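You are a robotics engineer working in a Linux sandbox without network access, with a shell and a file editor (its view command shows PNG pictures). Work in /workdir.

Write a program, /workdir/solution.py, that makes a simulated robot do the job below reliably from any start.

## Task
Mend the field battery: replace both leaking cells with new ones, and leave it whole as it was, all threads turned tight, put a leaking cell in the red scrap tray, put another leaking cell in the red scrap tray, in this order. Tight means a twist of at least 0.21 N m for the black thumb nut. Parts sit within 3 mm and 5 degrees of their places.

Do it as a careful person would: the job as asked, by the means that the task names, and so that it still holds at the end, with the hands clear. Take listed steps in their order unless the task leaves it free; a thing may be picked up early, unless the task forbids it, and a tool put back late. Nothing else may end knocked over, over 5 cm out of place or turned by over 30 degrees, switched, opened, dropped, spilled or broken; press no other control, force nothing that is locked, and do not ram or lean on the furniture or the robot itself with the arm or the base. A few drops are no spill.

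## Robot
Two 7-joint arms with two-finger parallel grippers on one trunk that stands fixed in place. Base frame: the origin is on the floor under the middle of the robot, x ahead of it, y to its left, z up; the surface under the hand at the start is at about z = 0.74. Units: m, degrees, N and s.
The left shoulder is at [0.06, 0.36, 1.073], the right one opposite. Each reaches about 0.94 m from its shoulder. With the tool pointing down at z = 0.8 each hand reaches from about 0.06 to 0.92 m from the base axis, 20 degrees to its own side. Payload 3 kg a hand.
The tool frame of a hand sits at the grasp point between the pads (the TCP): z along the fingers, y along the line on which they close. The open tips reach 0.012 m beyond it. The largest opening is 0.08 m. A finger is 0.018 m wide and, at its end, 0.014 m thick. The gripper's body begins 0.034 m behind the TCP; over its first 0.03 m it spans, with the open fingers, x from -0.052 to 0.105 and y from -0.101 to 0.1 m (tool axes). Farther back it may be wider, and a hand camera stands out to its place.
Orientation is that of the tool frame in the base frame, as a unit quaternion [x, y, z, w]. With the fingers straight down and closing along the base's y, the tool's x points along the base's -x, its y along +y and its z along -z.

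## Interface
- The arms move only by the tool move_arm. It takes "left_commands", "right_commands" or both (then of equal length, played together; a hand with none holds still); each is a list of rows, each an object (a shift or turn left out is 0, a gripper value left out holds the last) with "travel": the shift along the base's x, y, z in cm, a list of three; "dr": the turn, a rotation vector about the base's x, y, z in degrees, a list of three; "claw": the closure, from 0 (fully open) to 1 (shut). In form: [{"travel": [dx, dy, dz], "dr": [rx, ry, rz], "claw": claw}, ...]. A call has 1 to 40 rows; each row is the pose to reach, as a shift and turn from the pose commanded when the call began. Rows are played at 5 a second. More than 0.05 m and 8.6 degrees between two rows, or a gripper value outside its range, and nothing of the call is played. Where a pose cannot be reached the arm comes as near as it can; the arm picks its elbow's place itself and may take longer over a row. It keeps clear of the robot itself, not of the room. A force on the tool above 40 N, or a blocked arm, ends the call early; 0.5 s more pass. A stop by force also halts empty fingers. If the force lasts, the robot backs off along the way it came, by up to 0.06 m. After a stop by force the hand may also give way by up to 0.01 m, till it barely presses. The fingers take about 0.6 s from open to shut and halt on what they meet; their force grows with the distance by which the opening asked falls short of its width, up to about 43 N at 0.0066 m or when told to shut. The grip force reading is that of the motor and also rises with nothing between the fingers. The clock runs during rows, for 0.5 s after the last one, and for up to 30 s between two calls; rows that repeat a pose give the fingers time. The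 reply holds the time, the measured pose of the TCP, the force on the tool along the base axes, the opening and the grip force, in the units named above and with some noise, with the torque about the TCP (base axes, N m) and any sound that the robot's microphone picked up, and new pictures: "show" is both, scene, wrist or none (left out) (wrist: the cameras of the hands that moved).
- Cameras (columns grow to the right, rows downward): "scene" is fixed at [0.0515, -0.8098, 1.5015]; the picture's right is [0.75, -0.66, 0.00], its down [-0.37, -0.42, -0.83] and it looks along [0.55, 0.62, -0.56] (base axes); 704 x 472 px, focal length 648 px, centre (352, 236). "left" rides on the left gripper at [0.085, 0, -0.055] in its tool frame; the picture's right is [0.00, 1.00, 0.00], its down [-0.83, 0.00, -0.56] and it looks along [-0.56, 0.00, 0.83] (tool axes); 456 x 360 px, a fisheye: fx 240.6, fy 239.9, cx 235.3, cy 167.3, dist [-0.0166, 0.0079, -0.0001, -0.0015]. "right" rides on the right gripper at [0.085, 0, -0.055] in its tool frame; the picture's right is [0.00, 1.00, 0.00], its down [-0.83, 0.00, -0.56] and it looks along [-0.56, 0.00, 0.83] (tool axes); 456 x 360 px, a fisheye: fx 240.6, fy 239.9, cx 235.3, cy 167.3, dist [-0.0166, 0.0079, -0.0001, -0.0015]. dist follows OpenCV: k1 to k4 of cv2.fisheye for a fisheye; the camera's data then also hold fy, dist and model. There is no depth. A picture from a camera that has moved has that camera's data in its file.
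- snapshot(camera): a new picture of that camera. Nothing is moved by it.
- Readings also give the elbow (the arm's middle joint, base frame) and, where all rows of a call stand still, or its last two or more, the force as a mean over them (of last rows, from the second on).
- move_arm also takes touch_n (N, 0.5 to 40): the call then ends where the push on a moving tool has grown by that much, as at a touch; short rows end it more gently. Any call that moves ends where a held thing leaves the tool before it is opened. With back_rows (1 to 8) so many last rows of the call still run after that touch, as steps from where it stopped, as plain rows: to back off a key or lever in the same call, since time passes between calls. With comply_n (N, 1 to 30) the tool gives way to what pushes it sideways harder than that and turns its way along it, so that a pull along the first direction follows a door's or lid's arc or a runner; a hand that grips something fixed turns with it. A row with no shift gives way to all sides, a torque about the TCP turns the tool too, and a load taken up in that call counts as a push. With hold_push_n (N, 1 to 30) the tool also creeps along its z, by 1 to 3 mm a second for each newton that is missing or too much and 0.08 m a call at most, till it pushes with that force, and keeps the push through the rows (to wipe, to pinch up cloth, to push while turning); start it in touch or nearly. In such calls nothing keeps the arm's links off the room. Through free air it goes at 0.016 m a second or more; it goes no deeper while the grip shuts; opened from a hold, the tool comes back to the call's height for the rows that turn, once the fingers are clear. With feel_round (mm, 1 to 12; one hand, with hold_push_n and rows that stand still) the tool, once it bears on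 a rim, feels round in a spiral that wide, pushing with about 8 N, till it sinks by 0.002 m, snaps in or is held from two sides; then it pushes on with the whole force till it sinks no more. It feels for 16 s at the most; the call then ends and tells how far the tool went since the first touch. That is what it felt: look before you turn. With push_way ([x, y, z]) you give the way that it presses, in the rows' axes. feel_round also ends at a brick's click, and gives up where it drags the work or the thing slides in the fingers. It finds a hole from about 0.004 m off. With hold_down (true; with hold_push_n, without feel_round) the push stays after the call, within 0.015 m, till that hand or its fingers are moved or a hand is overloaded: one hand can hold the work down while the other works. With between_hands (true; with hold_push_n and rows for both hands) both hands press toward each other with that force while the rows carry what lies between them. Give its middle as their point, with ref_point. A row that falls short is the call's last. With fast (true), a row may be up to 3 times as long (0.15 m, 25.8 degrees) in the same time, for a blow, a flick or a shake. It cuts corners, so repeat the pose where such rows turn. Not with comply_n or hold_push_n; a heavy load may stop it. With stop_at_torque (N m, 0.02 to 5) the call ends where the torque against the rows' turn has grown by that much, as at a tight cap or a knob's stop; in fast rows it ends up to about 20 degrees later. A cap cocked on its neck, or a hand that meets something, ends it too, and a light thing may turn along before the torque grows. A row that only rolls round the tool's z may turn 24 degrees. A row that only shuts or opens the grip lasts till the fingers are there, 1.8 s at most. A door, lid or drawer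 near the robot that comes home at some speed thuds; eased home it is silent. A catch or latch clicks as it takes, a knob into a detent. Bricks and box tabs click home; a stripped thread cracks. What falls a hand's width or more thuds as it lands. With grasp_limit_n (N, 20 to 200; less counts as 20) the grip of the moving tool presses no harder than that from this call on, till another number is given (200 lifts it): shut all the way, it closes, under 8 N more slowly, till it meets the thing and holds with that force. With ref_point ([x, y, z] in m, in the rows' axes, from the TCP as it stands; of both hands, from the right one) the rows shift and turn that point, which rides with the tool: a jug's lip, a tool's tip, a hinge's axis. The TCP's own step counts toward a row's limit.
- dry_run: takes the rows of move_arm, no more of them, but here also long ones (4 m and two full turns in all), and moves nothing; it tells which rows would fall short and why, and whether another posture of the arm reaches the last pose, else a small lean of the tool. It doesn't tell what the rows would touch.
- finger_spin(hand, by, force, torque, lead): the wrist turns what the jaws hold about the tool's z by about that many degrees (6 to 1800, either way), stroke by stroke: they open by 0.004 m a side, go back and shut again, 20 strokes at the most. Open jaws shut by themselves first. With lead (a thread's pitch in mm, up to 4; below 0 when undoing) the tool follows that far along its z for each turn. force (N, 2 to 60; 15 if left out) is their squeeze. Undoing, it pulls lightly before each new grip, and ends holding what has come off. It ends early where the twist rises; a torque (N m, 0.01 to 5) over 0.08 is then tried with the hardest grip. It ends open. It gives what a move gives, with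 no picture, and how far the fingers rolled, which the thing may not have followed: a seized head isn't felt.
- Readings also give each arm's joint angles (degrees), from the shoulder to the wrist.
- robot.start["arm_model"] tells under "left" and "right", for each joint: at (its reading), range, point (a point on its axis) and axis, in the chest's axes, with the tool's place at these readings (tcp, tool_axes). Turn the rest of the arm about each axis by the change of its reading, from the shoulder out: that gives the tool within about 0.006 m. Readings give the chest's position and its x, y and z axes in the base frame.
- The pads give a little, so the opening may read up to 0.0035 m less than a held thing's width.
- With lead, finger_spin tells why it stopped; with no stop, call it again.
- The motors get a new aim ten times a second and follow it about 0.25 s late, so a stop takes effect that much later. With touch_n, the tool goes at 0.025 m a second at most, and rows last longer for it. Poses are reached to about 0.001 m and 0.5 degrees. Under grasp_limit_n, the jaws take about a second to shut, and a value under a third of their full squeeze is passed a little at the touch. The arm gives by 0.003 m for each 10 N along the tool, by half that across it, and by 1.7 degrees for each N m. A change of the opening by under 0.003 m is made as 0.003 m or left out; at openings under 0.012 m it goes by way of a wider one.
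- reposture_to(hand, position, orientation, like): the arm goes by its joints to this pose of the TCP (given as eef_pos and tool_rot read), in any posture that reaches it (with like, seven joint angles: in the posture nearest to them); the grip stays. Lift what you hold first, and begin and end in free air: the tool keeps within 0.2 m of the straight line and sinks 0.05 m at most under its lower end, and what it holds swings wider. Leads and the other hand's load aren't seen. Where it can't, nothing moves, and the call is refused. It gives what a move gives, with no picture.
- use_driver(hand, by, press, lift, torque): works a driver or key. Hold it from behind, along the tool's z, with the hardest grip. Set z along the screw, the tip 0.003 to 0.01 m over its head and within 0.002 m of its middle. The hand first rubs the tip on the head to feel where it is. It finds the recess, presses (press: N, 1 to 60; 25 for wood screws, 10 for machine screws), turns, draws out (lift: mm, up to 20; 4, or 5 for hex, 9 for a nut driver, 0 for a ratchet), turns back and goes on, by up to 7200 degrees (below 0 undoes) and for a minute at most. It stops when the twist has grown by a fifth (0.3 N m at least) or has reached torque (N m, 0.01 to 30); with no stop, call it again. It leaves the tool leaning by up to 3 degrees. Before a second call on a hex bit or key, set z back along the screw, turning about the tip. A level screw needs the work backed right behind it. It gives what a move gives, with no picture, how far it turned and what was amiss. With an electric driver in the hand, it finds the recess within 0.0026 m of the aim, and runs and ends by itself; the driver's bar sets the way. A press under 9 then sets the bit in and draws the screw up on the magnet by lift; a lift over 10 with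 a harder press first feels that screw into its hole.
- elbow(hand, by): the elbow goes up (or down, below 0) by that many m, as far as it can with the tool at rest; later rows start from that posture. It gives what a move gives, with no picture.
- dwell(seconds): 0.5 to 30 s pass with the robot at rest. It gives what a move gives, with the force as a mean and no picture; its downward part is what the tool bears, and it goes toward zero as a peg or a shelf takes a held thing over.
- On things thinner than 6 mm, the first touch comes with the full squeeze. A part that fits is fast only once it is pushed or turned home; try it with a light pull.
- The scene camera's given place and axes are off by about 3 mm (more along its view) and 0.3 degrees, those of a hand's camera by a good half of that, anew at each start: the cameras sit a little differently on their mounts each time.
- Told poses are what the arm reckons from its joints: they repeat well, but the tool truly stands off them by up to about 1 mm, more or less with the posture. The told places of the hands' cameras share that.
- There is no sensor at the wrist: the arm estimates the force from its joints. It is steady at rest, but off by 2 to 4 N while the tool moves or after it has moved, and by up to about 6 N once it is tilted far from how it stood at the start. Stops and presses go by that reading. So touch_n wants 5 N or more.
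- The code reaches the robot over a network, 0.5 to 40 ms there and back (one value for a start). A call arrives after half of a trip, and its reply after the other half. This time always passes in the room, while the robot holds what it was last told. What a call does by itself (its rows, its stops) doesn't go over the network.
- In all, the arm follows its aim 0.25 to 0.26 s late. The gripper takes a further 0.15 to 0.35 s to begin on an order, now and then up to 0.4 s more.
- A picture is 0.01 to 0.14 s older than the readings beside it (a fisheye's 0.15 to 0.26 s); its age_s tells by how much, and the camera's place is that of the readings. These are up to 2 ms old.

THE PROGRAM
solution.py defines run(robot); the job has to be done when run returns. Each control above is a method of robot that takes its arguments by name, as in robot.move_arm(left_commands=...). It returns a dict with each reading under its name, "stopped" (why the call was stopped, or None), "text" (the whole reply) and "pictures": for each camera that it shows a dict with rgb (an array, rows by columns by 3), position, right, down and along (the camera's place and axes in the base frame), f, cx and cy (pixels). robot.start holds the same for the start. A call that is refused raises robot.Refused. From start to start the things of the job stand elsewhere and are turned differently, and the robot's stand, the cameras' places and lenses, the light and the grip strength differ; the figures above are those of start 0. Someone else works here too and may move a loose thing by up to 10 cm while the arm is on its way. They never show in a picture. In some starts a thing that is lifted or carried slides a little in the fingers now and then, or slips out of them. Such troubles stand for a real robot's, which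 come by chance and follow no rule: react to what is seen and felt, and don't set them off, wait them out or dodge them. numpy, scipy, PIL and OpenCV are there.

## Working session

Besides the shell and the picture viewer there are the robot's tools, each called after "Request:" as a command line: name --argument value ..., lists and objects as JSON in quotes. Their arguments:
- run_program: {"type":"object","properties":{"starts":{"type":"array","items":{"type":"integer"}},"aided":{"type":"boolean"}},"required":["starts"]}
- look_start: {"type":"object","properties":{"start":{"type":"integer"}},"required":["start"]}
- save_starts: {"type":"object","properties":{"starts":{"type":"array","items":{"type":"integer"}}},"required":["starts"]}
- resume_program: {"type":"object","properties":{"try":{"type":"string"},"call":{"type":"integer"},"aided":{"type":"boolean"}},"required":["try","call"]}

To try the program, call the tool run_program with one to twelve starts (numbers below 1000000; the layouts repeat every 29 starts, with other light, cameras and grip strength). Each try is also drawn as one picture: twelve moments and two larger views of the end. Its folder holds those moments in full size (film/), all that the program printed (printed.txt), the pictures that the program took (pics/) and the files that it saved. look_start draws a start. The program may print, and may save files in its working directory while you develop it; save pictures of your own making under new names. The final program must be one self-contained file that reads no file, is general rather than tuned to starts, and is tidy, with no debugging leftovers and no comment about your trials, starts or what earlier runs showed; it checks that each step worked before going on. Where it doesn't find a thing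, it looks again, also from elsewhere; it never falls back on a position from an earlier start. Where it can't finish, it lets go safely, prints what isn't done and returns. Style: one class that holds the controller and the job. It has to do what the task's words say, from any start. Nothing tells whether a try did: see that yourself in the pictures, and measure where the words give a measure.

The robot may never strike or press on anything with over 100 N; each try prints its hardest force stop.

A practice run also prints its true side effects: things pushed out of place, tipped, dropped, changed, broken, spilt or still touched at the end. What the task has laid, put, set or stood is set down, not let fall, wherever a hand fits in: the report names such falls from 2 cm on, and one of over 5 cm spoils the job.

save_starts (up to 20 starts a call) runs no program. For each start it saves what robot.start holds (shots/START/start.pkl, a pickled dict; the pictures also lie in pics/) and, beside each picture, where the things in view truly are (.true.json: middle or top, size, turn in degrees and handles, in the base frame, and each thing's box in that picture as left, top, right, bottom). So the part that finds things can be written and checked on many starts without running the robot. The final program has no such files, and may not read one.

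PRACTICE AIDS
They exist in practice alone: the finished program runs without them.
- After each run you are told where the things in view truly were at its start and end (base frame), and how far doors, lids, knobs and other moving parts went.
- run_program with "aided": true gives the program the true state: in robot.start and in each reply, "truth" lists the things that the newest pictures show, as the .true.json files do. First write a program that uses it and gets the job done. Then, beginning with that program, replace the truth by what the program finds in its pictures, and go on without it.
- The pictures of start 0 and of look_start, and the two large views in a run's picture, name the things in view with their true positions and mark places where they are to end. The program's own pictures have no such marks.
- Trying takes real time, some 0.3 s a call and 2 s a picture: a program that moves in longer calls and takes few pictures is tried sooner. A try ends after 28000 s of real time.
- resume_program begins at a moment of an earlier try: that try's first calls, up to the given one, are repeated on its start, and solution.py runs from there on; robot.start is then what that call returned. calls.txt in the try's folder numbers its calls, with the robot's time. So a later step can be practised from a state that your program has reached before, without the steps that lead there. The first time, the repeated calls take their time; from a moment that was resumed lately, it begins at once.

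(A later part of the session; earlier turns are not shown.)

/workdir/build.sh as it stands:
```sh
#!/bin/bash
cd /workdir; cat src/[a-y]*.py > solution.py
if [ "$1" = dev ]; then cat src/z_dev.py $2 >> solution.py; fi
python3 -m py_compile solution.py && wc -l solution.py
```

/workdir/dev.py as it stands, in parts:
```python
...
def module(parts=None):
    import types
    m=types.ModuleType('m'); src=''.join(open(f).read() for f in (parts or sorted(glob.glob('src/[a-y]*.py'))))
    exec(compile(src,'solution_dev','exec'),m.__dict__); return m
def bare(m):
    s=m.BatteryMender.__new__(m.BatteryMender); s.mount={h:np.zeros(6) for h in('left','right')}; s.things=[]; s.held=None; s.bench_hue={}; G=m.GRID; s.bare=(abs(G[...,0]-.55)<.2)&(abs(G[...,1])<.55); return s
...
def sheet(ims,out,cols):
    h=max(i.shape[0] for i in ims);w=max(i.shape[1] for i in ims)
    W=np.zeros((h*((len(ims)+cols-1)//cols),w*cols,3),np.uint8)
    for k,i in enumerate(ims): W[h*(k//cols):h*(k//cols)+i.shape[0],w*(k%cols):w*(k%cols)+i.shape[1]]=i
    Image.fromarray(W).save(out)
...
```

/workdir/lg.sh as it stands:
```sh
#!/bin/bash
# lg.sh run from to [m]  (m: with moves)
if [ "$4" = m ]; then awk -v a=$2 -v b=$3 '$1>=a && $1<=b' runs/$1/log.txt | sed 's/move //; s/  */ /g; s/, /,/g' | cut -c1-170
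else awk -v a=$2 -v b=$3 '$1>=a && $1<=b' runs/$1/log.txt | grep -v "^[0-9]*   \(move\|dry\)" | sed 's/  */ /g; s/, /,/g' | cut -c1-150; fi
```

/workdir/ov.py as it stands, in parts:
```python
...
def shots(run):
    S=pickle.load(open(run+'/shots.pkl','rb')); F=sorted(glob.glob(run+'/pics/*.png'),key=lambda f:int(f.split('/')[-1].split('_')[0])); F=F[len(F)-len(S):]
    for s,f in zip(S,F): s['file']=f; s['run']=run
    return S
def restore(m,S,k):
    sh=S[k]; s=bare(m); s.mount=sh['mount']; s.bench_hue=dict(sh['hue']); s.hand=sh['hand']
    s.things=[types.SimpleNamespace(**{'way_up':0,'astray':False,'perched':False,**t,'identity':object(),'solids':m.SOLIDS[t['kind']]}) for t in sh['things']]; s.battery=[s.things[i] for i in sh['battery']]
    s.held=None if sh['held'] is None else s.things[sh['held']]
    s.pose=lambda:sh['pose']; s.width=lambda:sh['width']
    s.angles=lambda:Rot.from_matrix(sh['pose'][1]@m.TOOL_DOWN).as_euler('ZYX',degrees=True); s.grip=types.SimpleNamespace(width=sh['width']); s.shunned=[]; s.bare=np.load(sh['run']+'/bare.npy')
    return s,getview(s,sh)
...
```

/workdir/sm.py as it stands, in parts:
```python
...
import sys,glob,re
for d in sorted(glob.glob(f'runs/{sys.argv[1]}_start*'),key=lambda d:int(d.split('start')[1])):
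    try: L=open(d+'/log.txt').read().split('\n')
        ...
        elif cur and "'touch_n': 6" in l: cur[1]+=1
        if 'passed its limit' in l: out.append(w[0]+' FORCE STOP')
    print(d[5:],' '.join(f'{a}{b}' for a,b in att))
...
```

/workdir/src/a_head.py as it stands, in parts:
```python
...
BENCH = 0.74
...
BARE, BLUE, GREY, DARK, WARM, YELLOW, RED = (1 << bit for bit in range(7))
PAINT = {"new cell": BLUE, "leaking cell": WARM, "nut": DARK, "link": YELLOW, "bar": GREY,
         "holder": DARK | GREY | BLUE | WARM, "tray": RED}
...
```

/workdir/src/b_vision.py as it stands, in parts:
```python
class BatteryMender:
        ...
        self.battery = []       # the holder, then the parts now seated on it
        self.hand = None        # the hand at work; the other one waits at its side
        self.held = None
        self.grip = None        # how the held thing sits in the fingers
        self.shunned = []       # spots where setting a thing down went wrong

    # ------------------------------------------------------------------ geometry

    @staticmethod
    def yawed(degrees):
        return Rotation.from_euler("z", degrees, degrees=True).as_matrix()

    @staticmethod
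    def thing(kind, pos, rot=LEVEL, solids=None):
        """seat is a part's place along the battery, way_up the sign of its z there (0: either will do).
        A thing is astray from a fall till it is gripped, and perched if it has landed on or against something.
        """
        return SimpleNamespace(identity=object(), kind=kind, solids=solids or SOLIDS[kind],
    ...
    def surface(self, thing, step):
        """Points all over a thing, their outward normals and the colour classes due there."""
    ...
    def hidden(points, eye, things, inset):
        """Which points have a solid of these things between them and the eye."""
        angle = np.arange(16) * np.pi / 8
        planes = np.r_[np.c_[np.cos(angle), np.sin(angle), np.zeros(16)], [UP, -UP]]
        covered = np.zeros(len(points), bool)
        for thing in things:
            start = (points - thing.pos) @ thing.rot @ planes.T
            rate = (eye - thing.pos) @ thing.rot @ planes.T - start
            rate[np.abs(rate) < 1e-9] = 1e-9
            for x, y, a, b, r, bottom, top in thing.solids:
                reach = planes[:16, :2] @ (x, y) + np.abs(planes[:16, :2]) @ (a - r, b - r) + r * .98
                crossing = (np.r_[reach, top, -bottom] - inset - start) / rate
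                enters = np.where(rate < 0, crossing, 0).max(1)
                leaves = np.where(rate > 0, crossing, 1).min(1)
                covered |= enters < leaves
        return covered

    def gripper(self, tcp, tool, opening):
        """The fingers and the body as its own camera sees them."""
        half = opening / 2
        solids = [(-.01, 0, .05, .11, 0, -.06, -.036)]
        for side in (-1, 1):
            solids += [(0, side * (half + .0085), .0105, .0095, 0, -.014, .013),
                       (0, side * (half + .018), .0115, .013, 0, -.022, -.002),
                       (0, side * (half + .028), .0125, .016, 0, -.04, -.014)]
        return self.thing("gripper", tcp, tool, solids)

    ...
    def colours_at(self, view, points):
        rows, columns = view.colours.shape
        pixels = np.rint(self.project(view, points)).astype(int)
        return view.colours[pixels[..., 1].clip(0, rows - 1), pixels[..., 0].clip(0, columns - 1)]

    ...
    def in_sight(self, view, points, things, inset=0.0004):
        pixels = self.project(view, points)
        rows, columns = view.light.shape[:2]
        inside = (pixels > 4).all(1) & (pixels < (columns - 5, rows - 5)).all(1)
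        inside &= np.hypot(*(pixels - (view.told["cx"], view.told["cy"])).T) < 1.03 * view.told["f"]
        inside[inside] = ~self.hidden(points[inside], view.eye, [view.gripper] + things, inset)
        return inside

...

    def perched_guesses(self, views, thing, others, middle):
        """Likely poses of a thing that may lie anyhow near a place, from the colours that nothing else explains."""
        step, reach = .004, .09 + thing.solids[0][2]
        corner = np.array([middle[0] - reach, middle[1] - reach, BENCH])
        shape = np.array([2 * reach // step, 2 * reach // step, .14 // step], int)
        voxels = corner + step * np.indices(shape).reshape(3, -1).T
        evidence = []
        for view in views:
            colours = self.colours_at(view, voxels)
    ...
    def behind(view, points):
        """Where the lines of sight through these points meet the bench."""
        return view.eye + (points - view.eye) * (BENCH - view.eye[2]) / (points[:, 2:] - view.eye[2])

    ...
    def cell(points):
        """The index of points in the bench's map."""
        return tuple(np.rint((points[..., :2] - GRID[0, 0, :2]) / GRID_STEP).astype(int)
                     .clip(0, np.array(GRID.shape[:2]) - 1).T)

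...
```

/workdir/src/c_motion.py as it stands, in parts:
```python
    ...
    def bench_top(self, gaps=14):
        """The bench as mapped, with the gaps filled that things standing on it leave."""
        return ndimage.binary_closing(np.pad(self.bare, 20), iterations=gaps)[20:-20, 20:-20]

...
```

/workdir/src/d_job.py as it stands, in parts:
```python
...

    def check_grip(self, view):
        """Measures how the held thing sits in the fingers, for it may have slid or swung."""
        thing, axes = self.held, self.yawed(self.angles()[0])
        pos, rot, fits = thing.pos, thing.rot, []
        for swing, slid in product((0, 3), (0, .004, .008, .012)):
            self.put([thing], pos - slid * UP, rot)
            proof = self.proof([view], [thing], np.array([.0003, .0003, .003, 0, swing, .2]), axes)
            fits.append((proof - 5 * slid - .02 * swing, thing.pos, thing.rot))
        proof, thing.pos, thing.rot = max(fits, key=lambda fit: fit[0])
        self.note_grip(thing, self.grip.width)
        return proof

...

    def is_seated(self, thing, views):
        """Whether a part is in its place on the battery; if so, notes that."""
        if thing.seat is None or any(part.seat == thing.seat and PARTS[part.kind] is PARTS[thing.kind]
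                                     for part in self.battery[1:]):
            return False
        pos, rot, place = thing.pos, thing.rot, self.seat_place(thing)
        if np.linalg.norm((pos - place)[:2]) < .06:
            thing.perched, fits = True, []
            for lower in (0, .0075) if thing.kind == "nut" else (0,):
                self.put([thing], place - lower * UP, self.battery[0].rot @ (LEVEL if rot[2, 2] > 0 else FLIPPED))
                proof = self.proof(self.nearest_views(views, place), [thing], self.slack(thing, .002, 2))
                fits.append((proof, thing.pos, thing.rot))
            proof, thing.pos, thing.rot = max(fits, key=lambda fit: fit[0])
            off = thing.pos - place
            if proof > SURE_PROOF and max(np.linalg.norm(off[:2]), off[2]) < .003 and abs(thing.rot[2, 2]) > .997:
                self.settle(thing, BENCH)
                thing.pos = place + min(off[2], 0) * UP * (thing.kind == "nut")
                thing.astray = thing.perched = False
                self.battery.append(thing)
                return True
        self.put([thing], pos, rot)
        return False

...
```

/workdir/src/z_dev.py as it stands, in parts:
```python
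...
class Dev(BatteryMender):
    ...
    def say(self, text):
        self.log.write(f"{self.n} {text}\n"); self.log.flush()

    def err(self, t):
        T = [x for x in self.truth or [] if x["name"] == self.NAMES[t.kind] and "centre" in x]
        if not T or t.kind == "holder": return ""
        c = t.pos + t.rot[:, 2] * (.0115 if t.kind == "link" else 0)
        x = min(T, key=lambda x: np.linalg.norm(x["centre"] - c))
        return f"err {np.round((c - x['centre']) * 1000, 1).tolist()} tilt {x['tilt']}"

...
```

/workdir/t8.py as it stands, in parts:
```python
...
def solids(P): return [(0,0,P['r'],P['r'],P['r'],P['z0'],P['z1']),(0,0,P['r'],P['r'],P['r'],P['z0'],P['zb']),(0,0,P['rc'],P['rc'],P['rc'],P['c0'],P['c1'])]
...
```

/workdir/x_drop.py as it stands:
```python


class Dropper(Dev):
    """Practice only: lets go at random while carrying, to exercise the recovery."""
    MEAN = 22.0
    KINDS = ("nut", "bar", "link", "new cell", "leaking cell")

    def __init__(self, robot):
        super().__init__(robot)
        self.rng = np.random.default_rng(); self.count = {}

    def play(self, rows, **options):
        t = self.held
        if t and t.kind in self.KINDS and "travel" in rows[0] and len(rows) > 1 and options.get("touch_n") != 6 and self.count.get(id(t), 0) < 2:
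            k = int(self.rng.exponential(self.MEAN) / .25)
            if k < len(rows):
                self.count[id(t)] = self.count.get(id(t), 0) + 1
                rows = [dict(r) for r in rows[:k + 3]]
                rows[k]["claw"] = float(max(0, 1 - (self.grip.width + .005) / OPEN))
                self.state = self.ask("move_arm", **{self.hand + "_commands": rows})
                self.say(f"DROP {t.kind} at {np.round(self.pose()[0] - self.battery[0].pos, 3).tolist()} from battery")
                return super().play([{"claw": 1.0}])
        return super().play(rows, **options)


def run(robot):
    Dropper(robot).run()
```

```bash
cd /workdir && python3 t10.py runs/022_start4 bar 34 37
```

```text
lost at [0.585 0.05  0.848] truth [([0.585, 0.05, 0.82], 0)]
38.91965985298157
[0.777 0.13  0.772] [-0.67  0.09  0.73] -> 0.27 [0.7784 0.124  0.768 ] [-0.66  0.15  0.74]
[0.765 0.132 0.77 ] [ 0.59  0.05 -0.81] -> 0.44 [0.7624 0.1286 0.7602] [ 0.54  0.11 -0.83]
[0.771 0.126 0.771] [0.72 0.09 0.69] -> 0.26 [0.7699 0.1246 0.772 ] [0.74 0.12 0.67]
[0.774 0.131 0.765] [ 0.65 -0.01 -0.76] -> 0.3 [0.7748 0.1279 0.7654] [ 0.65  0.04 -0.76]
[0.771 0.128 0.762] [-0.73 -0.07 -0.68] -> 0.22 [0.7692 0.1277 0.7621] [-0.78 -0.12 -0.61]
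[0.79  0.119 0.746] [-0.43 -0.03 -0.9 ] -> 0.24 [0.7921 0.1136 0.748 ] [-0.39  0.02 -0.92]
[0.761 0.128 0.776] [-0.65  0.01  0.76] -> 0.28 [0.7638 0.1289 0.7787] [-0.68  0.06  0.73]
[0.763 0.131 0.776] [0.73 0.07 0.68] -> 0.22 [0.7613 0.1292 0.7734] [0.77 0.12 0.62]
```

View /workdir/v/a.png

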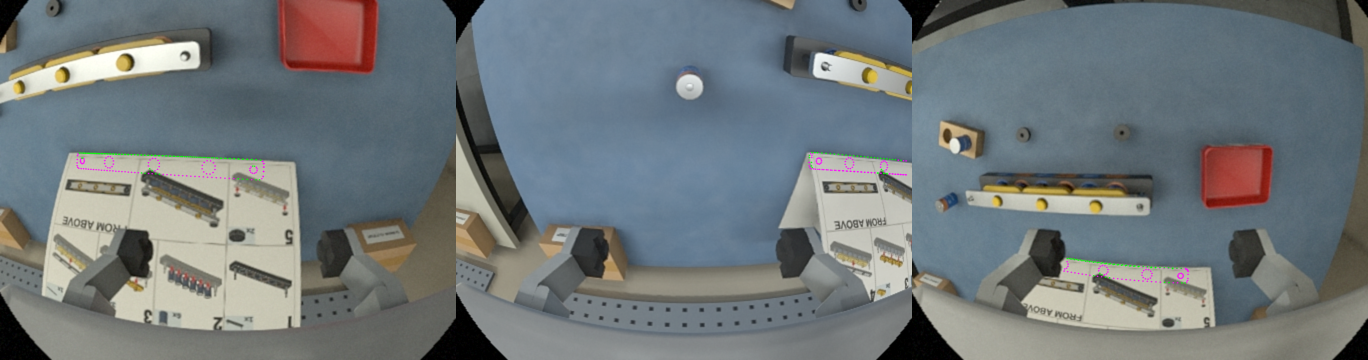

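```bash
cd /workdir && cat > ed.py <<'E'
def sub(p,old,new):
    s=open(p).read(); assert s.count(old)==1,(p,s.count(old),old); open(p,'w').write(s.replace(old,new))
def block(p,a,b,new):
    s=open(p).read(); i=s.index(a); j=s.index(b,i); open(p,'w').write(s[:i]+new+s[j:])
V='src/b_vision.py'; J='src/d_job.py'; H='src/a_head.py'; M='src/c_motion.py'; Z='src/z_dev.py'
E
python3 - <<'E'
from ed import *
block(V,'        covered = np.zeros(len(points), bool)','    def gripper(self','''        covered, rays = np.zeros(len(points), bool), points - eye
        lengths = np.linalg.norm(rays, axis=1)
        for thing in things:
            size = max(np.linalg.norm([abs(x) + a, abs(y) + b, max(-bottom, top)])
                       for x, y, a, b, _, bottom, top in thing.solids) + 2 * abs(inset)
            offset = thing.pos - eye
            nearest = np.clip(rays @ offset / lengths, 0, None)
            near = np.flatnonzero(offset @ offset - nearest ** 2 < size ** 2)
            start = (points[near] - thing.pos) @ thing.rot @ planes.T
            rate = -offset @ thing.rot @ planes.T - start
            rate[np.abs(rate) < 1e-9] = 1e-9
            for x, y, a, b, r, bottom, top in thing.solids:
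                reach = planes[:16, :2] @ (x, y) + np.abs(planes[:16, :2]) @ (a - r, b - r) + r * .98
                crossing = (np.r_[reach, top, -bottom] - inset - start) / rate
                enters = np.where(rate < 0, crossing, 0).max(1)
                leaves = np.where(rate > 0, crossing, 1).min(1)
                covered[near] |= enters < leaves
        return covered

''')
block(V,'    def perched_guesses','    @staticmethod\n    def behind','''    def evidence(self, view, points, others):
        """For points in space, what a view holds for and against each colour class being there.

        Gives whether it says anything, the classes it shows, and those of them that no other thing explains.
        """
        colours, told = self.colours_at(view, points), self.in_sight(view, points, [])
        new, index = colours.copy(), np.flatnonzero(told & (colours != BARE))
        beyond = self.behind(view, points[index])
        known = self.bare[self.cell(beyond)]
        for other in others:
            covers = self.hidden(beyond, view.eye, [other], -.001)
            new[index[covers]] &= ~np.uint8(PAINT[other.kind])
            told[index[covers]] &= ~self.hidden(points[index[covers]], view.eye, [other], .001)
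            known |= covers
        told[index] &= known
        return told, colours, new

    def perched_guesses(self, views, thing, others, middle):
        """Likely poses of a thing that may lie anyhow near a place, found by a random search on its colours."""
        size, step = thing.solids[0][2], .005
        corner = np.array([*(middle[:2] - size - .1), BENCH])
        shape = (np.array([2 * size + .2, 2 * size + .2, .14]) // step).astype(int)
        voxels = corner + step * np.indices(shape).reshape(3, -1).T
        evidence = [self.evidence(view, voxels, others) for view in views]
        points, normals, paint = self.surface(self.thing(thing.kind, (0, 0, 0)), np.sqrt(size) / 20)

        def worth(index, due):
            return [told[index] * (1.4 * (colours[index] & due > 0) + .6 * (new[index] & due > 0) - 1)
                    for told, colours, new in evidence]

        def merits(pos, rot):
            cells = np.rint((pos[:, None] + points @ rot.transpose(0, 2, 1) - corner) / step).astype(int)
            outside = ((cells < 0) | (cells >= shape)).any(-1)
            gain, total = 0, 0
            for view, values in zip(views, worth(np.ravel_multi_index(cells.T, shape, mode="clip").T, paint)):
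                rays = (view.eye - pos) / np.linalg.norm(view.eye - pos, axis=1, keepdims=True)
                area = np.maximum(np.einsum("pi,pij->pj", rays, rot) @ normals.T, 0)
                gain, total = gain + (area * np.where(outside, -1, values)).sum(1), total + area.sum(1)
            return gain / total

        def jolts(count, spread):
            return chance.normal(size=(count, 3)) * spread * chance.random((count, 1))

        chance, leverage = np.random.default_rng(0), np.array([1, *[min(1, .03 / size)] * 2])
        votes = ndimage.gaussian_filter(sum(worth(slice(None), PAINT[thing.kind])).reshape(shape), 1.2)
        pos = voxels[chance.choice(np.argsort(-votes, axis=None)[:800], 5000)]
        rot = thing.rot @ Rotation.from_rotvec(jolts(5000, 3 * leverage)).as_matrix()
        climbers = []
        for start in np.argsort(-merits(pos, rot))[:16]:
            best = merits(pos[[start]], rot[[start]])[0], pos[start], rot[start]
            for spread in np.geomspace(.8, .06, 12):
                at = best[1] + jolts(70, spread * .015 / leverage[::-1] ** [0, 0, 1][::-1]) @ best[2].T
                turned = best[2] @ Rotation.from_rotvec(jolts(70, spread * leverage)).as_matrix()
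                best = max(best, *zip(merits(at, turned), at, turned), key=lambda guess: guess[0])
            climbers.append(best)
        return [guess[1:] for guess in sorted(climbers, key=lambda guess: -guess[0])[:8] if guess[0] > .25]

''')
sub(V,'jolts(70, spread * .015 / leverage[::-1] ** [0, 0, 1][::-1])','jolts(70, spread * np.array([size / 2 + .008, .015, .015]))')
E
python3 t10.py runs/022_start4 bar 34 37
```

```text
lost at [0.585 0.05  0.848] truth [([0.585, 0.05, 0.82], 0)]
3.8524270057678223
[0.759 0.12  0.752] [ 0.8  -0.02  0.6 ] -> 0.45 [0.7611 0.1191 0.7456] [ 0.82 -0.05  0.58]
[0.759 0.126 0.748] [ 0.79 -0.01  0.61] -> 0.43 [0.763  0.1246 0.7432] [ 0.81 -0.05  0.58]
[0.759 0.12  0.746] [ 0.79 -0.03  0.62] -> 0.43 [0.7631 0.1188 0.7427] [ 0.81 -0.05  0.58]
[0.756 0.123 0.755] [-0.8   0.03 -0.6 ] -> 0.43 [0.7588 0.1228 0.7491] [-0.82  0.05 -0.57]
[0.754 0.121 0.754] [ 0.81 -0.05  0.58] -> 0.44 [0.7585 0.1209 0.7494] [ 0.82 -0.05  0.56]
[0.753 0.122 0.756] [ 0.8  -0.03  0.6 ] -> 0.49 [0.7571 0.1221 0.7515] [ 0.83 -0.05  0.56]
[0.755 0.123 0.757] [ 0.79 -0.02  0.62] -> 0.44 [0.7576 0.1221 0.7508] [ 0.83 -0.05  0.56]
[0.752 0.121 0.757] [ 0.8  -0.04  0.6 ] -> 0.47 [0.7567 0.1218 0.752 ] [ 0.83 -0.05  0.56]
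```

```bash
cd /workdir && python3 - <<'E'
from ov import *
m=module(); ims=[]
for r in ('022_start4','022_start13','022_start10','022_start1'):
    S=shots('runs/'+r); s,_=restore(m,S,12)
    im=np.zeros(s.bare.shape+(3,),np.uint8); im[s.bench_top()]=(90,0,0); im[s.bench_top(8)]=(200,200,0); im[s.bare]=(100,150,255)
    ims.append(cv2.resize(im[::-1,::-1],None,fx=2.5,fy=2.5,interpolation=cv2.INTER_NEAREST))
sheet(ims,'v/a.png',2)
E
```

```text
(no output)
```

View /workdir/v/a.png

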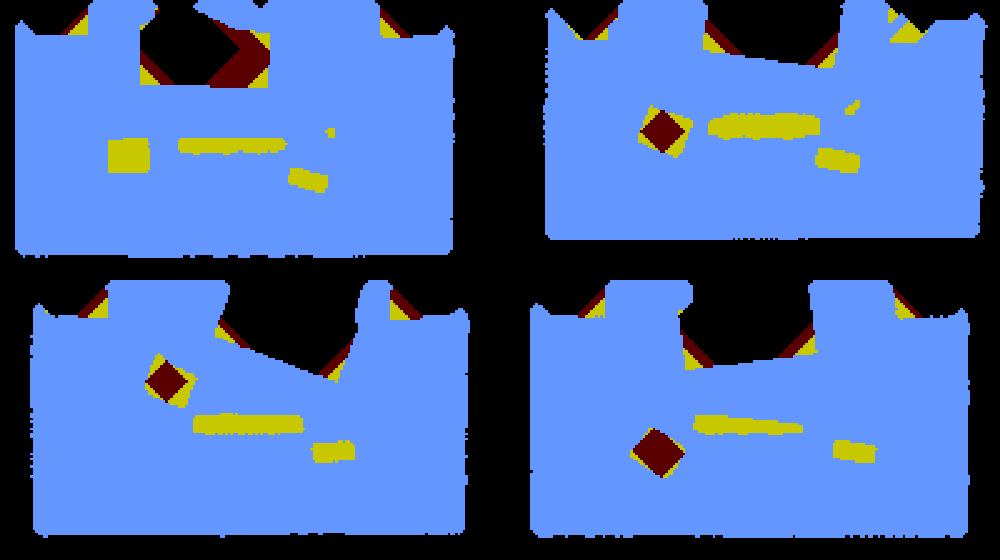

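```bash
cd /workdir && python3 - <<'E'
from ed import *
sub(V,'known = self.bare[self.cell(beyond)]','known = ndimage.binary_erosion(self.bare, iterations=2)[self.cell(beyond)]')
sub(V,'''(1.4 * (colours[index] & due > 0) + .6 * (new[index] & due > 0) - 1)''','''(1.6 * (colours[index] & due > 0) + .4 * (new[index] & due > 0) - 1)''')
sub(V,'''        pos = voxels[chance.choice(np.argsort(-votes, axis=None)[:800], 5000)]
''','''        odds = np.maximum(votes, .01).ravel() ** 4
        pos = voxels[chance.choice(len(voxels), 5000, p=odds / odds.sum())]
''')
E
python3 t10.py runs/022_start4 bar 34 37
```

```text
lost at [0.585 0.05  0.848] truth [([0.585, 0.05, 0.82], 0)]
3.076812505722046
[0.588 0.048 0.818] [-0.19  0.06  0.98] -> 0.78 [0.5855 0.049  0.8187] [-0.19  0.01  0.98]
[0.587 0.046 0.821] [-0.16 -0.02  0.99] -> 0.78 [0.5855 0.049  0.8188] [-0.19  0.01  0.98]
[0.594 0.047 0.819] [ 1.    0.   -0.06] -> 0.52 [0.5883 0.0481 0.814 ] [ 0.93 -0.   -0.37]
[0.587 0.051 0.826] [ 0.39 -0.   -0.92] -> 0.78 [0.5855 0.049  0.8191] [ 0.21 -0.01 -0.98]
[0.589 0.045 0.817] [-0.25  0.03  0.97] -> 0.78 [0.5855 0.0489 0.8186] [-0.2   0.01  0.98]
[0.588 0.051 0.824] [-0.31  0.01  0.95] -> 0.78 [0.5855 0.049  0.8191] [-0.2   0.01  0.98]
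[0.588 0.047 0.82 ] [-0.11 -0.01  0.99] -> 0.78 [0.5855 0.049  0.8187] [-0.19  0.01  0.98]
[0.592 0.047 0.823] [ 0.97 -0.01  0.26] -> 0.5 [0.5964 0.0469 0.8101] [0.98 0.   0.19]
```

```bash
cd /workdir && ./build.sh dev x_drop.py && cat > dr.py <<'E'
# python3 dr.py 024 [start] : drops and what followed
import sys,glob,re
for d in sorted(glob.glob(f'runs/{sys.argv[1]}_start'+(sys.argv[2] if len(sys.argv)>2 else '*')),key=lambda d:int(d.split('start')[1])):
    try: L=open(d+'/log.txt').read().split('\n')
    except FileNotFoundError: continue
    print('==',d[5:]); last=None; want=0; n=0; shot=0
    for l in L:
        w=l.split()
        if len(w)<2: continue
        if w[1]=='look': shot=w[2]
        t=re.sub(r'\s+',' ',l).replace(', ',',')
        if w[1]=='DROP': print(t.replace(' from battery','')); want=1; n=0; last='slipped'
        elif w[1]=='!!':
            key=t.split(': ',1)[1]
            if key!=last and not ('slipped' in key and last=='slipped') and n<5: print('   ',t[:100],shot); n+=1
            last=key; want=1
        elif w[1]=='search' and want and n<5: print('       ',t[:130],shot); want=0; last=None
        elif w[1]=='seated' and want and 'True' in t: print('       ',t[:130],shot); want=0; last=None
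        elif w[1].startswith('Trace'): print('CRASH',L[-3:])
        if 'passed its limit' in l or 'crack' in l: print(w[0],'FORCE STOP/CRACK')
E
python3 - <<'E'
from ed import *
sub(Z,'    def check_grip(self','''    def is_seated(self, thing, views):
        r = super().is_seated(thing, views)
        self.say(f"seated {thing.kind} {r} {self.err(thing)}")
        return r

    def check_grip(self''')
E
./build.sh dev x_drop.py
```

```text
1483 solution.py
1488 solution.py
```

Request:
run_program --starts '[15,16,17,18]' --aided true

```text
start 15: the program ran to its end; ended at 1092 s after 732 calls; force stops 0; side effects: none; picture: runs/024_start15/film.png
truly, at the start (base frame, m): blue dry cell middle [0.685, 0.065, 0.778], turned -90.0 degrees; blue dry cell middle [0.685, 0.019, 0.778], turned -90.0 degrees; blue dry cell middle [0.765, -0.135, 0.77], turned 30.0 degrees; blue dry cell middle [0.79, -0.337, 0.776], turned -102.0 degrees; blue dry cell middle [0.685, -0.119, 0.778], turned -90.0 degrees; blue dry cell middle [0.685, -0.165, 0.778], turned -90.0 degrees; yellow cell link middle [0.685, 0.042, 0.819], turned -90.0 degrees; yellow cell link middle [0.685, -0.05, 0.819], turned -90.0 degrees; yellow cell link middle [0.685, -0.142, 0.819], turned -90.0 degrees; clamp bar middle [0.685, -0.05, 0.82], turned -90.0 degrees; black thumb nut middle [0.685, 0.11, 0.833], turned -90.0 degrees; black thumb nut middle [0.685, -0.21, 0.833], turned -90.0 degrees; leaking cell middle [0.685, -0.027, 0.778], turned -90.0 degrees; leaking cell middle [0.685, -0.073, 0.778], turned -90.0 degrees; cells scrap top [0.728, 0.282, 0.744], turned -91.0 degrees; red scrap tray middle [0.728, 0.282, 0.76], turned -91.0 degrees
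truly, at the end (base frame, m): blue dry cell middle [0.686, 0.065, 0.778], turned -91.0 degrees; blue dry cell middle [0.685, 0.019, 0.778], turned -90.0 degrees; blue dry cell middle [0.685, -0.027, 0.778], turned -63.0 degrees; blue dry cell middle [0.685, -0.073, 0.778], turned -43.0 degrees; blue dry cell middle [0.684, -0.119, 0.778], turned -90.0 degrees; blue dry cell middle [0.684, -0.165, 0.778], turned -90.0 degrees; yellow cell link middle [0.686, 0.042, 0.819], turned -91.0 degrees; yellow cell link middle [0.686, -0.05, 0.819], turned -90.0 degrees; yellow cell link middle [0.684, -0.142, 0.819], turned -90.0 degrees; clamp bar middle [0.685, -0.05, 0.82], turned -90.0 degrees; black thumb nut middle [0.686, 0.11, 0.833], turned 169.0 degrees; black thumb nut middle [0.683, -0.21, 0.833], turned 33.0 degrees; leaking cell middle [0.725, 0.312, 0.774], turned -90.0 degrees; leaking cell middle [0.722, 0.258, 0.774], turned -105.0 degrees; cells scrap top [0.728, 0.282, 0.744], turned -91.0 degrees
Trouble: the new cell slipped out of the fingers.
Trouble: the new cell slipped out of the fingers.
Trouble: the bar slipped out of the fingers.
A nut is tight at 0.33 N m.
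A nut is tight at 0.34 N m.
The battery is mended and both cells are in the tray.
t 1092.4 cpu 62

start 16: the program ran to its end; ended at 1287 s after 878 calls; force stops 0; side effects: none; picture: runs/024_start16/film.png
truly, at the start (base frame, m): blue dry cell middle [0.635, 0.065, 0.778], turned -90.0 degrees; blue dry cell middle [0.635, 0.019, 0.778], turned -90.0 degrees; blue dry cell middle [0.543, -0.006, 0.77], turned -130.0 degrees; blue dry cell middle [0.785, -0.23, 0.776], turned -128.0 degrees; blue dry cell middle [0.635, -0.119, 0.778], turned -90.0 degrees; blue dry cell middle [0.635, -0.165, 0.778], turned -90.0 degrees; yellow cell link middle [0.635, 0.042, 0.819], turned -90.0 degrees; yellow cell link middle [0.635, -0.05, 0.819], turned -90.0 degrees; yellow cell link middle [0.635, -0.142, 0.819], turned -90.0 degrees; clamp bar middle [0.635, -0.05, 0.82], turned -90.0 degrees; black thumb nut middle [0.635, 0.11, 0.833], turned -90.0 degrees; black thumb nut middle [0.635, -0.21, 0.833], turned -90.0 degrees; leaking cell middle [0.635, -0.027, 0.778], turned -90.0 degrees; leaking cell middle [0.635, -0.073, 0.778], turned -90.0 degrees; cells scrap top [0.507, 0.199, 0.744], turned -111.0 degrees; red scrap tray middle [0.507, 0.199, 0.76], turned -111.0 degrees
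truly, at the end (base frame, m): blue dry cell middle [0.636, 0.065, 0.778], turned -90.0 degrees; blue dry cell middle [0.635, 0.019, 0.778], turned -90.0 degrees; blue dry cell middle [0.635, -0.027, 0.778], turned -40.0 degrees; blue dry cell middle [0.635, -0.073, 0.778], turned -97.0 degrees; blue dry cell middle [0.635, -0.119, 0.778], turned -90.0 degrees; blue dry cell middle [0.635, -0.165, 0.778], turned -90.0 degrees; yellow cell link middle [0.636, 0.042, 0.819], turned -91.0 degrees; yellow cell link middle [0.635, -0.05, 0.819], turned -90.0 degrees; yellow cell link middle [0.635, -0.142, 0.819], turned -90.0 degrees; clamp bar middle [0.636, -0.05, 0.82], turned -90.0 degrees; black thumb nut middle [0.636, 0.11, 0.833], turned 124.0 degrees; black thumb nut middle [0.634, -0.21, 0.833], turned 32.0 degrees; leaking cell middle [0.516, 0.227, 0.774], turned -109.0 degrees; leaking cell middle [0.496, 0.177, 0.774], turned 150.0 degrees; cells scrap top [0.508, 0.197, 0.744], turned -111.0 degrees; red scrap tray middle [0.508, 0.197, 0.76], turned -111.0 degrees
Trouble: the nut slipped out of the fingers.
Trouble: the leaking cell slipped out of the fingers.
Trouble: the leaking cell slipped out of the fingers.
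Trouble: the leaking cell slipped out of the fingers.
Trouble: the new cell slipped out of the fingers.
Trouble: the new cell slipped out of the fingers.
Trouble: the new cell slipped out of the fingers.
A nut is tight at 0.49 N m.
A nut is tight at 0.67 N m.
The battery is mended and both cells are in the tray.
t 1287.4 cpu 71

start 17: the program ran to its end; ended at 1031 s after 689 calls; force stops 0; side effects: cells leaky0 was dropped, not set down; leaking cell was let fall 10 cm into its place; picture: runs/024_start17/film.png
truly, at the start (base frame, m): blue dry cell middle [0.635, 0.215, 0.778], turned -90.0 degrees; blue dry cell middle [0.635, 0.169, 0.778], turned -90.0 degrees; blue dry cell middle [0.597, -0.296, 0.77], turned 168.0 degrees; blue dry cell middle [0.756, -0.108, 0.776], turned -56.0 degrees; blue dry cell middle [0.635, 0.031, 0.778], turned -90.0 degrees; blue dry cell middle [0.635, -0.015, 0.778], turned -90.0 degrees; yellow cell link middle [0.635, 0.192, 0.819], turned -90.0 degrees; yellow cell link middle [0.635, 0.1, 0.819], turned -90.0 degrees; yellow cell link middle [0.635, 0.008, 0.819], turned -90.0 degrees; clamp bar middle [0.635, 0.1, 0.82], turned -90.0 degrees; black thumb nut middle [0.635, 0.26, 0.833], turned -90.0 degrees; black thumb nut middle [0.635, -0.06, 0.833], turned -90.0 degrees; leaking cell middle [0.635, 0.123, 0.778], turned -90.0 degrees; leaking cell middle [0.635, 0.077, 0.778], turned -90.0 degrees; cells scrap top [0.678, 0.381, 0.744], turned -92.0 degrees; spare cell block middle [0.774, -0.134, 0.755], turned -56.0 degrees
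truly, at the end (base frame, m): blue dry cell middle [0.635, 0.214, 0.778], turned -90.0 degrees; blue dry cell middle [0.634, 0.168, 0.778], turned -90.0 degrees; blue dry cell middle [0.634, 0.122, 0.778], turned 143.0 degrees; blue dry cell middle [0.634, 0.076, 0.778], turned -86.0 degrees; blue dry cell middle [0.634, 0.03, 0.778], turned -90.0 degrees; blue dry cell middle [0.634, -0.016, 0.778], turned -90.0 degrees; yellow cell link middle [0.634, 0.191, 0.819], turned -90.0 degrees; yellow cell link middle [0.634, 0.099, 0.819], turned -90.0 degrees; yellow cell link middle [0.634, 0.007, 0.819], turned -90.0 degrees; clamp bar middle [0.633, 0.1, 0.82], turned -90.0 degrees; black thumb nut middle [0.635, 0.259, 0.833], turned 155.0 degrees; black thumb nut middle [0.633, -0.061, 0.833], turned -151.0 degrees; leaking cell middle [0.676, 0.411, 0.774], turned -101.0 degrees; leaking cell middle [0.677, 0.359, 0.774], turned -105.0 degrees; cells scrap top [0.678, 0.382, 0.744], turned -92.0 degrees; red scrap tray middle [0.678, 0.382, 0.76], turned -92.0 degrees
Trouble: the new cell slipped out of the fingers.
A nut is tight at 0.42 N m.
A nut is tight at 0.50 N m.
Trouble: the leaking cell slipped out of the fingers.
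Trouble: the leaking cell slipped out of the fingers.
The battery is mended and both cells are in the tray.
t 1031.0 cpu 51

start 18: the program ran to its end; ended at 1576 s after 843 calls; force stops 0; side effects: none; picture: runs/024_start18/film.png
truly, at the start (base frame, m): blue dry cell middle [0.685, 0.115, 0.778], turned -90.0 degrees; blue dry cell middle [0.685, 0.069, 0.778], turned -90.0 degrees; blue dry cell middle [0.785, -0.276, 0.77], turned 135.0 degrees; blue dry cell middle [0.632, -0.272, 0.776], turned -84.0 degrees; blue dry cell middle [0.685, -0.069, 0.778], turned -90.0 degrees; blue dry cell middle [0.685, -0.115, 0.778], turned -90.0 degrees; yellow cell link middle [0.685, 0.092, 0.819], turned -90.0 degrees; yellow cell link middle [0.685, 0.0, 0.819], turned -90.0 degrees; yellow cell link middle [0.685, -0.092, 0.819], turned -90.0 degrees; clamp bar middle [0.685, 0.0, 0.82], turned -90.0 degrees; black thumb nut middle [0.685, 0.16, 0.833], turned -90.0 degrees; black thumb nut middle [0.685, -0.16, 0.833], turned -90.0 degrees; leaking cell middle [0.685, 0.023, 0.778], turned -90.0 degrees; leaking cell middle [0.685, -0.023, 0.778], turned -90.0 degrees; cells scrap top [0.582, 0.292, 0.744], turned -114.0 degrees; spare cell block middle [0.636, -0.303, 0.755], turned -84.0 degrees
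truly, at the end (base frame, m): blue dry cell middle [0.684, 0.115, 0.778], turned -90.0 degrees; blue dry cell middle [0.684, 0.069, 0.778], turned -90.0 degrees; blue dry cell middle [0.684, 0.023, 0.778], turned 90.0 degrees; blue dry cell middle [0.684, -0.023, 0.778], turned -54.0 degrees; blue dry cell middle [0.684, -0.069, 0.778], turned -90.0 degrees; blue dry cell middle [0.683, -0.115, 0.778], turned -90.0 degrees; yellow cell link middle [0.684, 0.092, 0.819], turned -90.0 degrees; yellow cell link middle [0.684, 0.0, 0.819], turned -90.0 degrees; yellow cell link middle [0.684, -0.092, 0.819], turned -90.0 degrees; clamp bar middle [0.684, 0.001, 0.82], turned -90.0 degrees; black thumb nut middle [0.684, 0.16, 0.833], turned -70.0 degrees; black thumb nut middle [0.683, -0.16, 0.833], turned 38.0 degrees; leaking cell middle [0.592, 0.319, 0.774], turned -121.0 degrees; leaking cell middle [0.57, 0.272, 0.774], turned -7.0 degrees; cells scrap top [0.583, 0.291, 0.744], turned -114.0 degrees; red scrap tray middle [0.583, 0.291, 0.76], turned -114.0 degrees
Trouble: the nut slipped out of the fingers.
Trouble: the nut does not come off its stud.
Trouble: the leaking cell slipped out of the fingers.
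Trouble: the leaking cell slipped out of the fingers.
A nut is tight at 0.38 N m.
Trouble: the nut slipped out of the fingers.
Trouble: the nut is not where it was.
A nut is tight at 0.50 N m.
The battery is mended and both cells are in the tray.
t 1575.8 cpu 64
```

```bash
cd /workdir && python3 dr.py 024; grep -A40 "!! scrap" runs/022_start14/log.txt | grep -m2 "search\|!!" | cut -c1-150
```

```text
== 024_start15
91 DROP nut at [-0.11,-0.158,0.022]
262 DROP new cell at [0.013,-0.056,0.171]
        288 search new cell True 0.72 [0.7788,-0.1255,0.7705] up 1.00 err [-0.2,-0.5,0.5] tilt 0 1.8s #53
327 DROP new cell at [-0.082,-0.476,0.042]
        355 search new cell True 0.56 [0.5992,-0.5141,0.7565] up -0.00 err [-0.8,-0.1,0.5] tilt 90 3.9s #69
466 DROP bar at [-0.187,-0.001,0.135]
        490 search bar True 0.78 [0.4823,-0.0475,0.746] up 1.00 err [-0.7,-0.5,-0.0] tilt 0 5.7s #104
== 024_start16
156 DROP nut at [-0.187,0.049,0.095]
        183 search nut True 0.90 PERCHED [0.4782,-0.0004,0.7462] up 1.00 err [0.2,0.6,-1.8] tilt 0 4.3s #29
264 DROP leaking cell at [-0.267,0.178,0.146]
        291 search leaking cell True 0.86 [0.3722,0.1277,0.7705] up -1.00 err [0.2,-0.3,0.5] tilt 180 1.9s #56
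    310 !! park: the leaking cell slipped out of the fingers #60
        335 search leaking cell True 0.79 [0.4359,0.2596,0.7565] up -0.00 err [1.9,0.6,-0.5] tilt 90 1.8s #68
396 DROP leaking cell at [-0.091,0.402,0.129]
        423 search leaking cell True 0.83 [0.5482,0.3497,0.7705] up 1.00 err [0.2,-0.3,0.5] tilt 0 2.1s #90
462 DROP new cell at [0.001,-0.023,0.147]
        488 seated new cell True err [0.7,-0.2,0.3] tilt 180 #107
523 DROP new cell at [-0.092,0.044,0.08]
        550 search new cell True 0.77 [0.5475,-0.0103,0.7703] up 1.00 err [0.5,-1.3,0.3] tilt 0 1.1s #124
563 DROP new cell at [-0.088,0.041,0.174]
        589 search new cell True 0.80 [0.5433,-0.0151,0.7702] up 1.00 err [0.3,-1.1,0.2] tilt 0 1.2s #135
== 024_start17
285 DROP new cell at [0.001,0.023,0.105]
        313 seated new cell True err [-0.5,-0.2,0.3] tilt 0 #60
592 DROP leaking cell at [0.045,0.313,0.085]
        619 search leaking cell True 0.73 PERCHED [0.6812,0.4117,0.7748] up 1.00 err [0.2,-0.3,0.8] tilt 0 5.1s #110
638 DROP leaking cell at [0.045,0.313,0.153]
        664 search leaking cell True 0.78 PERCHED [0.6716,0.4194,0.7749] up 1.00 err [-0.4,-0.6,0.9] tilt 0 5.3s #123
== 024_start18
151 DROP nut at [-0.0,0.161,0.121]
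        178 seated nut True err [-0.4,-1.1,-0.3] tilt 0 #28
    194 !! unscrew: the nut does not come off its stud #30
        220 seated nut True err [-1.0,-1.1,-0.7] tilt 0 #38
308 DROP leaking cell at [-0.06,0.07,0.172]
        334 search leaking cell True 0.80 [0.6163,0.0464,0.7565] up 0.00 err [-0.7,-0.6,-0.5] tilt 90 2.0s #64
374 DROP leaking cell at [-0.235,0.354,0.162]
        400 search leaking cell True 0.83 [0.4491,0.3542,0.7705] up 1.00 err [0.1,-0.8,0.5] tilt 0 2.4s #81
614 DROP nut at [-0.107,0.079,0.134]
        640 search nut True 0.86 [0.5201,0.1052,0.7475] up -1.00 err [-0.9,-0.8,-0.5] tilt 180 2.6s #128
    662 !! park: the nut is not where it was #133
        688 search nut True 0.84 [0.5532,0.1258,0.7475] up -1.00 err [0.2,-0.2,-0.5] tilt 180 2.6s #141
```

```bash
cd /workdir && ./lg.sh 024_start18 178 196 m | grep -v "fit holder" | tail -8; ./lg.sh 024_start18 640 760 | grep -v "look #\|fit holder\|fit leak\|fit tray" | head -40; ./lg.sh 024_start18 655 662 m;  grep -n "slipped" runs/022_start14/log.txt | cut -c1-100
```

```text
192 fing l t527.4 1r [] {'by': -720,'force': 25,'lead': -1.25} -> [0.6839,0.1598,0.8559] [107.1,-0.3,0.5] F[0.6,-1.1,-0.7] T-0.09 w0.0444 j7 115.0 ['fingers rolled: -720.
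193 fing l t615.4 1r [] {'by': -720,'force': 25,'lead': -1.25} -> [0.6836,0.1596,0.8588] [82.5,0.4,0.5] F[-0.3,0.4,0.2] T-0.06 w0.0444 j7 93.2 ['fingers rolled: -720.0','
194 fing l t642.0 1r [] {'by': -720,'force': 25,'lead': -1.25} -> [0.6854,0.1596,0.8609] [-31.7,0.7,-0.4] F[-0.6,0.1,0.7] T-0.05 w0.0 j7 -10.6 ['fingers rolled: -109.0','
194 !! unscrew: the nut does not come off its stud
194 !! take: the nut does not come off its stud
194 recover nut [left] t642.0
195 l t643.4 1r [] 0.43374999999999997 -> [0.6854,0.1595,0.8608] [-31.7,0.7,-0.4] F[-0.4,0.2,0.7] T-0.06 w0.0454 j7 -10.6 
196 l t644.3 2r [0.0,0.0,1.18] -> [0.6853,0.1598,0.873] [-31.7,0.7,-0.4] F[-1.7,-0.9,0.1] T0.01 w0.0454 j7 -10.7 
640 seated nut False err [53.9,-26.4,119.5] tilt 180
640 search nut True 0.86 [0.5201,0.1052,0.7475] up -1.00 err [-0.9,-0.8,-0.5] tilt 180 2.6s
641 take nut [left] t1282.0
642 grasp [0.0,0.0,6.0] [-15.0,-10.0,0.0] w0.0293 o0.053 easy False merit -0.005 0.8s
645 fit nut 0.88 at [0.5201,0.1048,0.7475] h0.0 up -1.0 moved [0.0,-0.3,0.0] err [-0.9,-1.2,-0.5] tilt 180
645 search nut False 0.88 [0.5201,0.1048,0.7475] up -1.00 err [-0.9,-1.2,-0.5] tilt 180 0.2s
648 fit nut 0.77 at [0.52,0.1049,0.7475] h0.0 up -1.0 moved [-0.1,0.1,0.0] err [-1.0,-1.1,-0.5] tilt 180
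648 search nut False 0.70 [0.52,0.1049,0.7475] up -1.00 err [-1.0,-1.1,-0.5] tilt 180 0.2s
651 fit nut 0.73 at [0.5201,0.1044,0.7478] h-0.0 up -1.0 moved [0.2,-0.2,0.3] err [0.1,-0.6,-0.2] tilt 180
653 park nut [left] t1298.6
657 grip nut 0.77 [-0.6,-0.1,7.9] pitch 50.5 tilt 119.3 err [-0.8,-0.8,-1.7] tilt 121
662 fit nut 0.00 at [0.5444,0.1129,0.7548] h134.8 up 0.0 moved [0.8,-0.3,0.0] err [-8.6,-13.1,6.8] tilt 180
662 search nut False 0.00 [0.5436,0.1132,0.7548] up 0.00 err [-9.4,-12.8,6.8] tilt 180 0.0s
662 !! park: the nut is not where it was
662 recover nut [left] t1313.2
688 seated nut False err [-9.4,-12.8,6.8] tilt 180
688 search nut True 0.84 [0.5532,0.1258,0.7475] up -1.00 err [0.2,-0.2,-0.5] tilt 180 2.6s
689 take nut [left] t1348.2
690 grasp [0.0,0.0,10.0] [15.0,-25.0,0.0] w0.0293 o0.053 easy False merit -0.012 0.9s
693 fit nut 0.93 at [0.5528,0.1256,0.7475] h0.0 up -1.0 moved [-0.4,-0.2,0.0] err [-0.2,-0.4,-0.5] tilt 180
693 search nut False 0.93 [0.5528,0.1256,0.7475] up -1.00 err [-0.2,-0.4,-0.5] tilt 180 0.2s
696 fit nut 0.83 at [0.5532,0.1257,0.7475] h0.0 up -1.0 moved [0.5,0.1,0.0] err [0.2,-0.3,-0.5] tilt 180
696 search nut False 0.76 [0.5532,0.1257,0.7475] up -1.00 err [0.2,-0.3,-0.5] tilt 180 0.2s
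699 fit nut 0.73 at [0.5533,0.1258,0.7479] h0.0 up -1.0 moved [0.1,-0.1,0.4] err [-0.7,-0.2,-0.1] tilt 180
701 park nut [left] t1365.5
704 grip nut 0.78 [4.7,-0.1,9.0] pitch 47.2 tilt 105.0 err [-0.5,-1.0,0.7] tilt 107
709 fit nut 0.00 at [0.5593,0.1274,0.7548] h135.2 up 0.0 moved [-0.6,-0.7,0.0] err [20.3,20.4,6.8] tilt 0
709 search nut True 0.97 [0.5379,0.106,0.7475] up 1.00 err [-1.1,-1.0,-0.5] tilt 0 0.2s
709 take nut [left] t1380.3
711 grasp [0.0,0.0,6.0] [-15.0,0.0,0.0] w0.0293 o0.053 easy True merit 0.072 0.1s
714 fit nut 0.98 at [0.5376,0.1059,0.7475] h0.0 up 1.0 moved [-0.3,-0.0,0.0] err [-1.4,-1.1,-0.5] tilt 0
714 search nut False 0.98 [0.5376,0.1059,0.7475] up 1.00 err [-1.4,-1.1,-0.5] tilt 0 0.2s
717 fit nut 0.69 at [0.5401,0.1052,0.7475] h0.0 up 1.0 moved [2.5,-0.7,0.0] err [1.1,-1.8,-0.5] tilt 0
717 search nut True 0.87 [0.5401,0.1052,0.7475] up 1.00 err [1.1,-1.8,-0.5] tilt 0 0.2s
720 fit nut 0.86 at [0.5396,0.105,0.7468] h-0.0 up 1.0 moved [-0.5,0.2,-0.7] err [1.6,-1.0,-1.2] tilt 0
722 seat nut [left] t1399.7
724 grip nut 0.92 [-0.1,-0.3,6.1] pitch 0.0 tilt 0.1 err [0.1,-1.6,-0.1] tilt 0
727 grip nut 0.94 [-0.1,-0.2,6.0] pitch 0.0 tilt 0.1 err [-0.5,-1.7,-0.6] tilt 0
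732 fit nut 0.97 at [0.6825,0.1579,0.841] h-75.0 up 1.0 moved [-0.0,0.1,0.0] err [-0.5,-2.1,-0.0] tilt 0
732 tighten nut [left] t1410.6
655 l t1299.6 2r [0.0,0.0,0.32] -> [0.5198,0.105,0.8797] [-15.1,-10.2,-0.2] F[0.1,0.3,-1.0] T-0.14 w0.0286 j7 27.5 
656 l t1303.7 18r [2.04,0.3,0.03] -> [0.5404,0.1073,0.88] [-134.6,48.6,0.5] F[-1.8,-0.2,2.6] T-0.21 w0.0286 j7 -40.0 
657 look #132
657 grip nut 0.77 [-0.6,-0.1,7.9] pitch 50.5 tilt 119.3 err [-0.8,-0.8,-1.7] tilt 121
658 l t1309.1 23r [-0.04,0.06,-11.06] {'touch_n': 8} -> [0.5396,0.1088,0.7696] [-135.2,50.5,-0.2] F[-0.4,0.0,1.7] T-0.07 w0.0286 j7 -28.3 
659 l t1311.4 15r [0.0,0.0,-2.2] {'touch_n': 6} -> [0.5397,0.1091,0.7599] [-135.3,50.4,-0.3] F[-0.3,-1.3,3.5] T-0.04 w0.0286 j7 -27.6 ["stopped in row 9 (left hand): the 
660 l t1312.3 1r [] 0.43374999999999997 -> [0.5397,0.1091,0.7599] [-135.3,50.4,-0.3] F[-0.4,-1.3,3.7] T-0.04 w0.0456 j7 -27.5 
661 l t1313.2 2r [0.0,0.0,3.0] -> [0.5402,0.1084,0.7902] [-135.3,50.4,-0.3] F[-1.0,0.2,1.7] T-0.14 w0.0456 j7 -30.2 
662 look #133
662 fit nut 0.00 at [0.5444,0.1129,0.7548] h134.8 up 0.0 moved [0.8,-0.3,0.0] err [-8.6,-13.1,6.8] tilt 180
662 search nut False 0.00 [0.5436,0.1132,0.7548] up 0.00 err [-9.4,-12.8,6.8] tilt 180 0.0s
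662 !! park: the nut is not where it was
662 recover nut [left] t1313.2
287:237 !! park: the leaking cell slipped out of the fingers
1041:864 !! take: the leaking cell slipped out of the fingers
```

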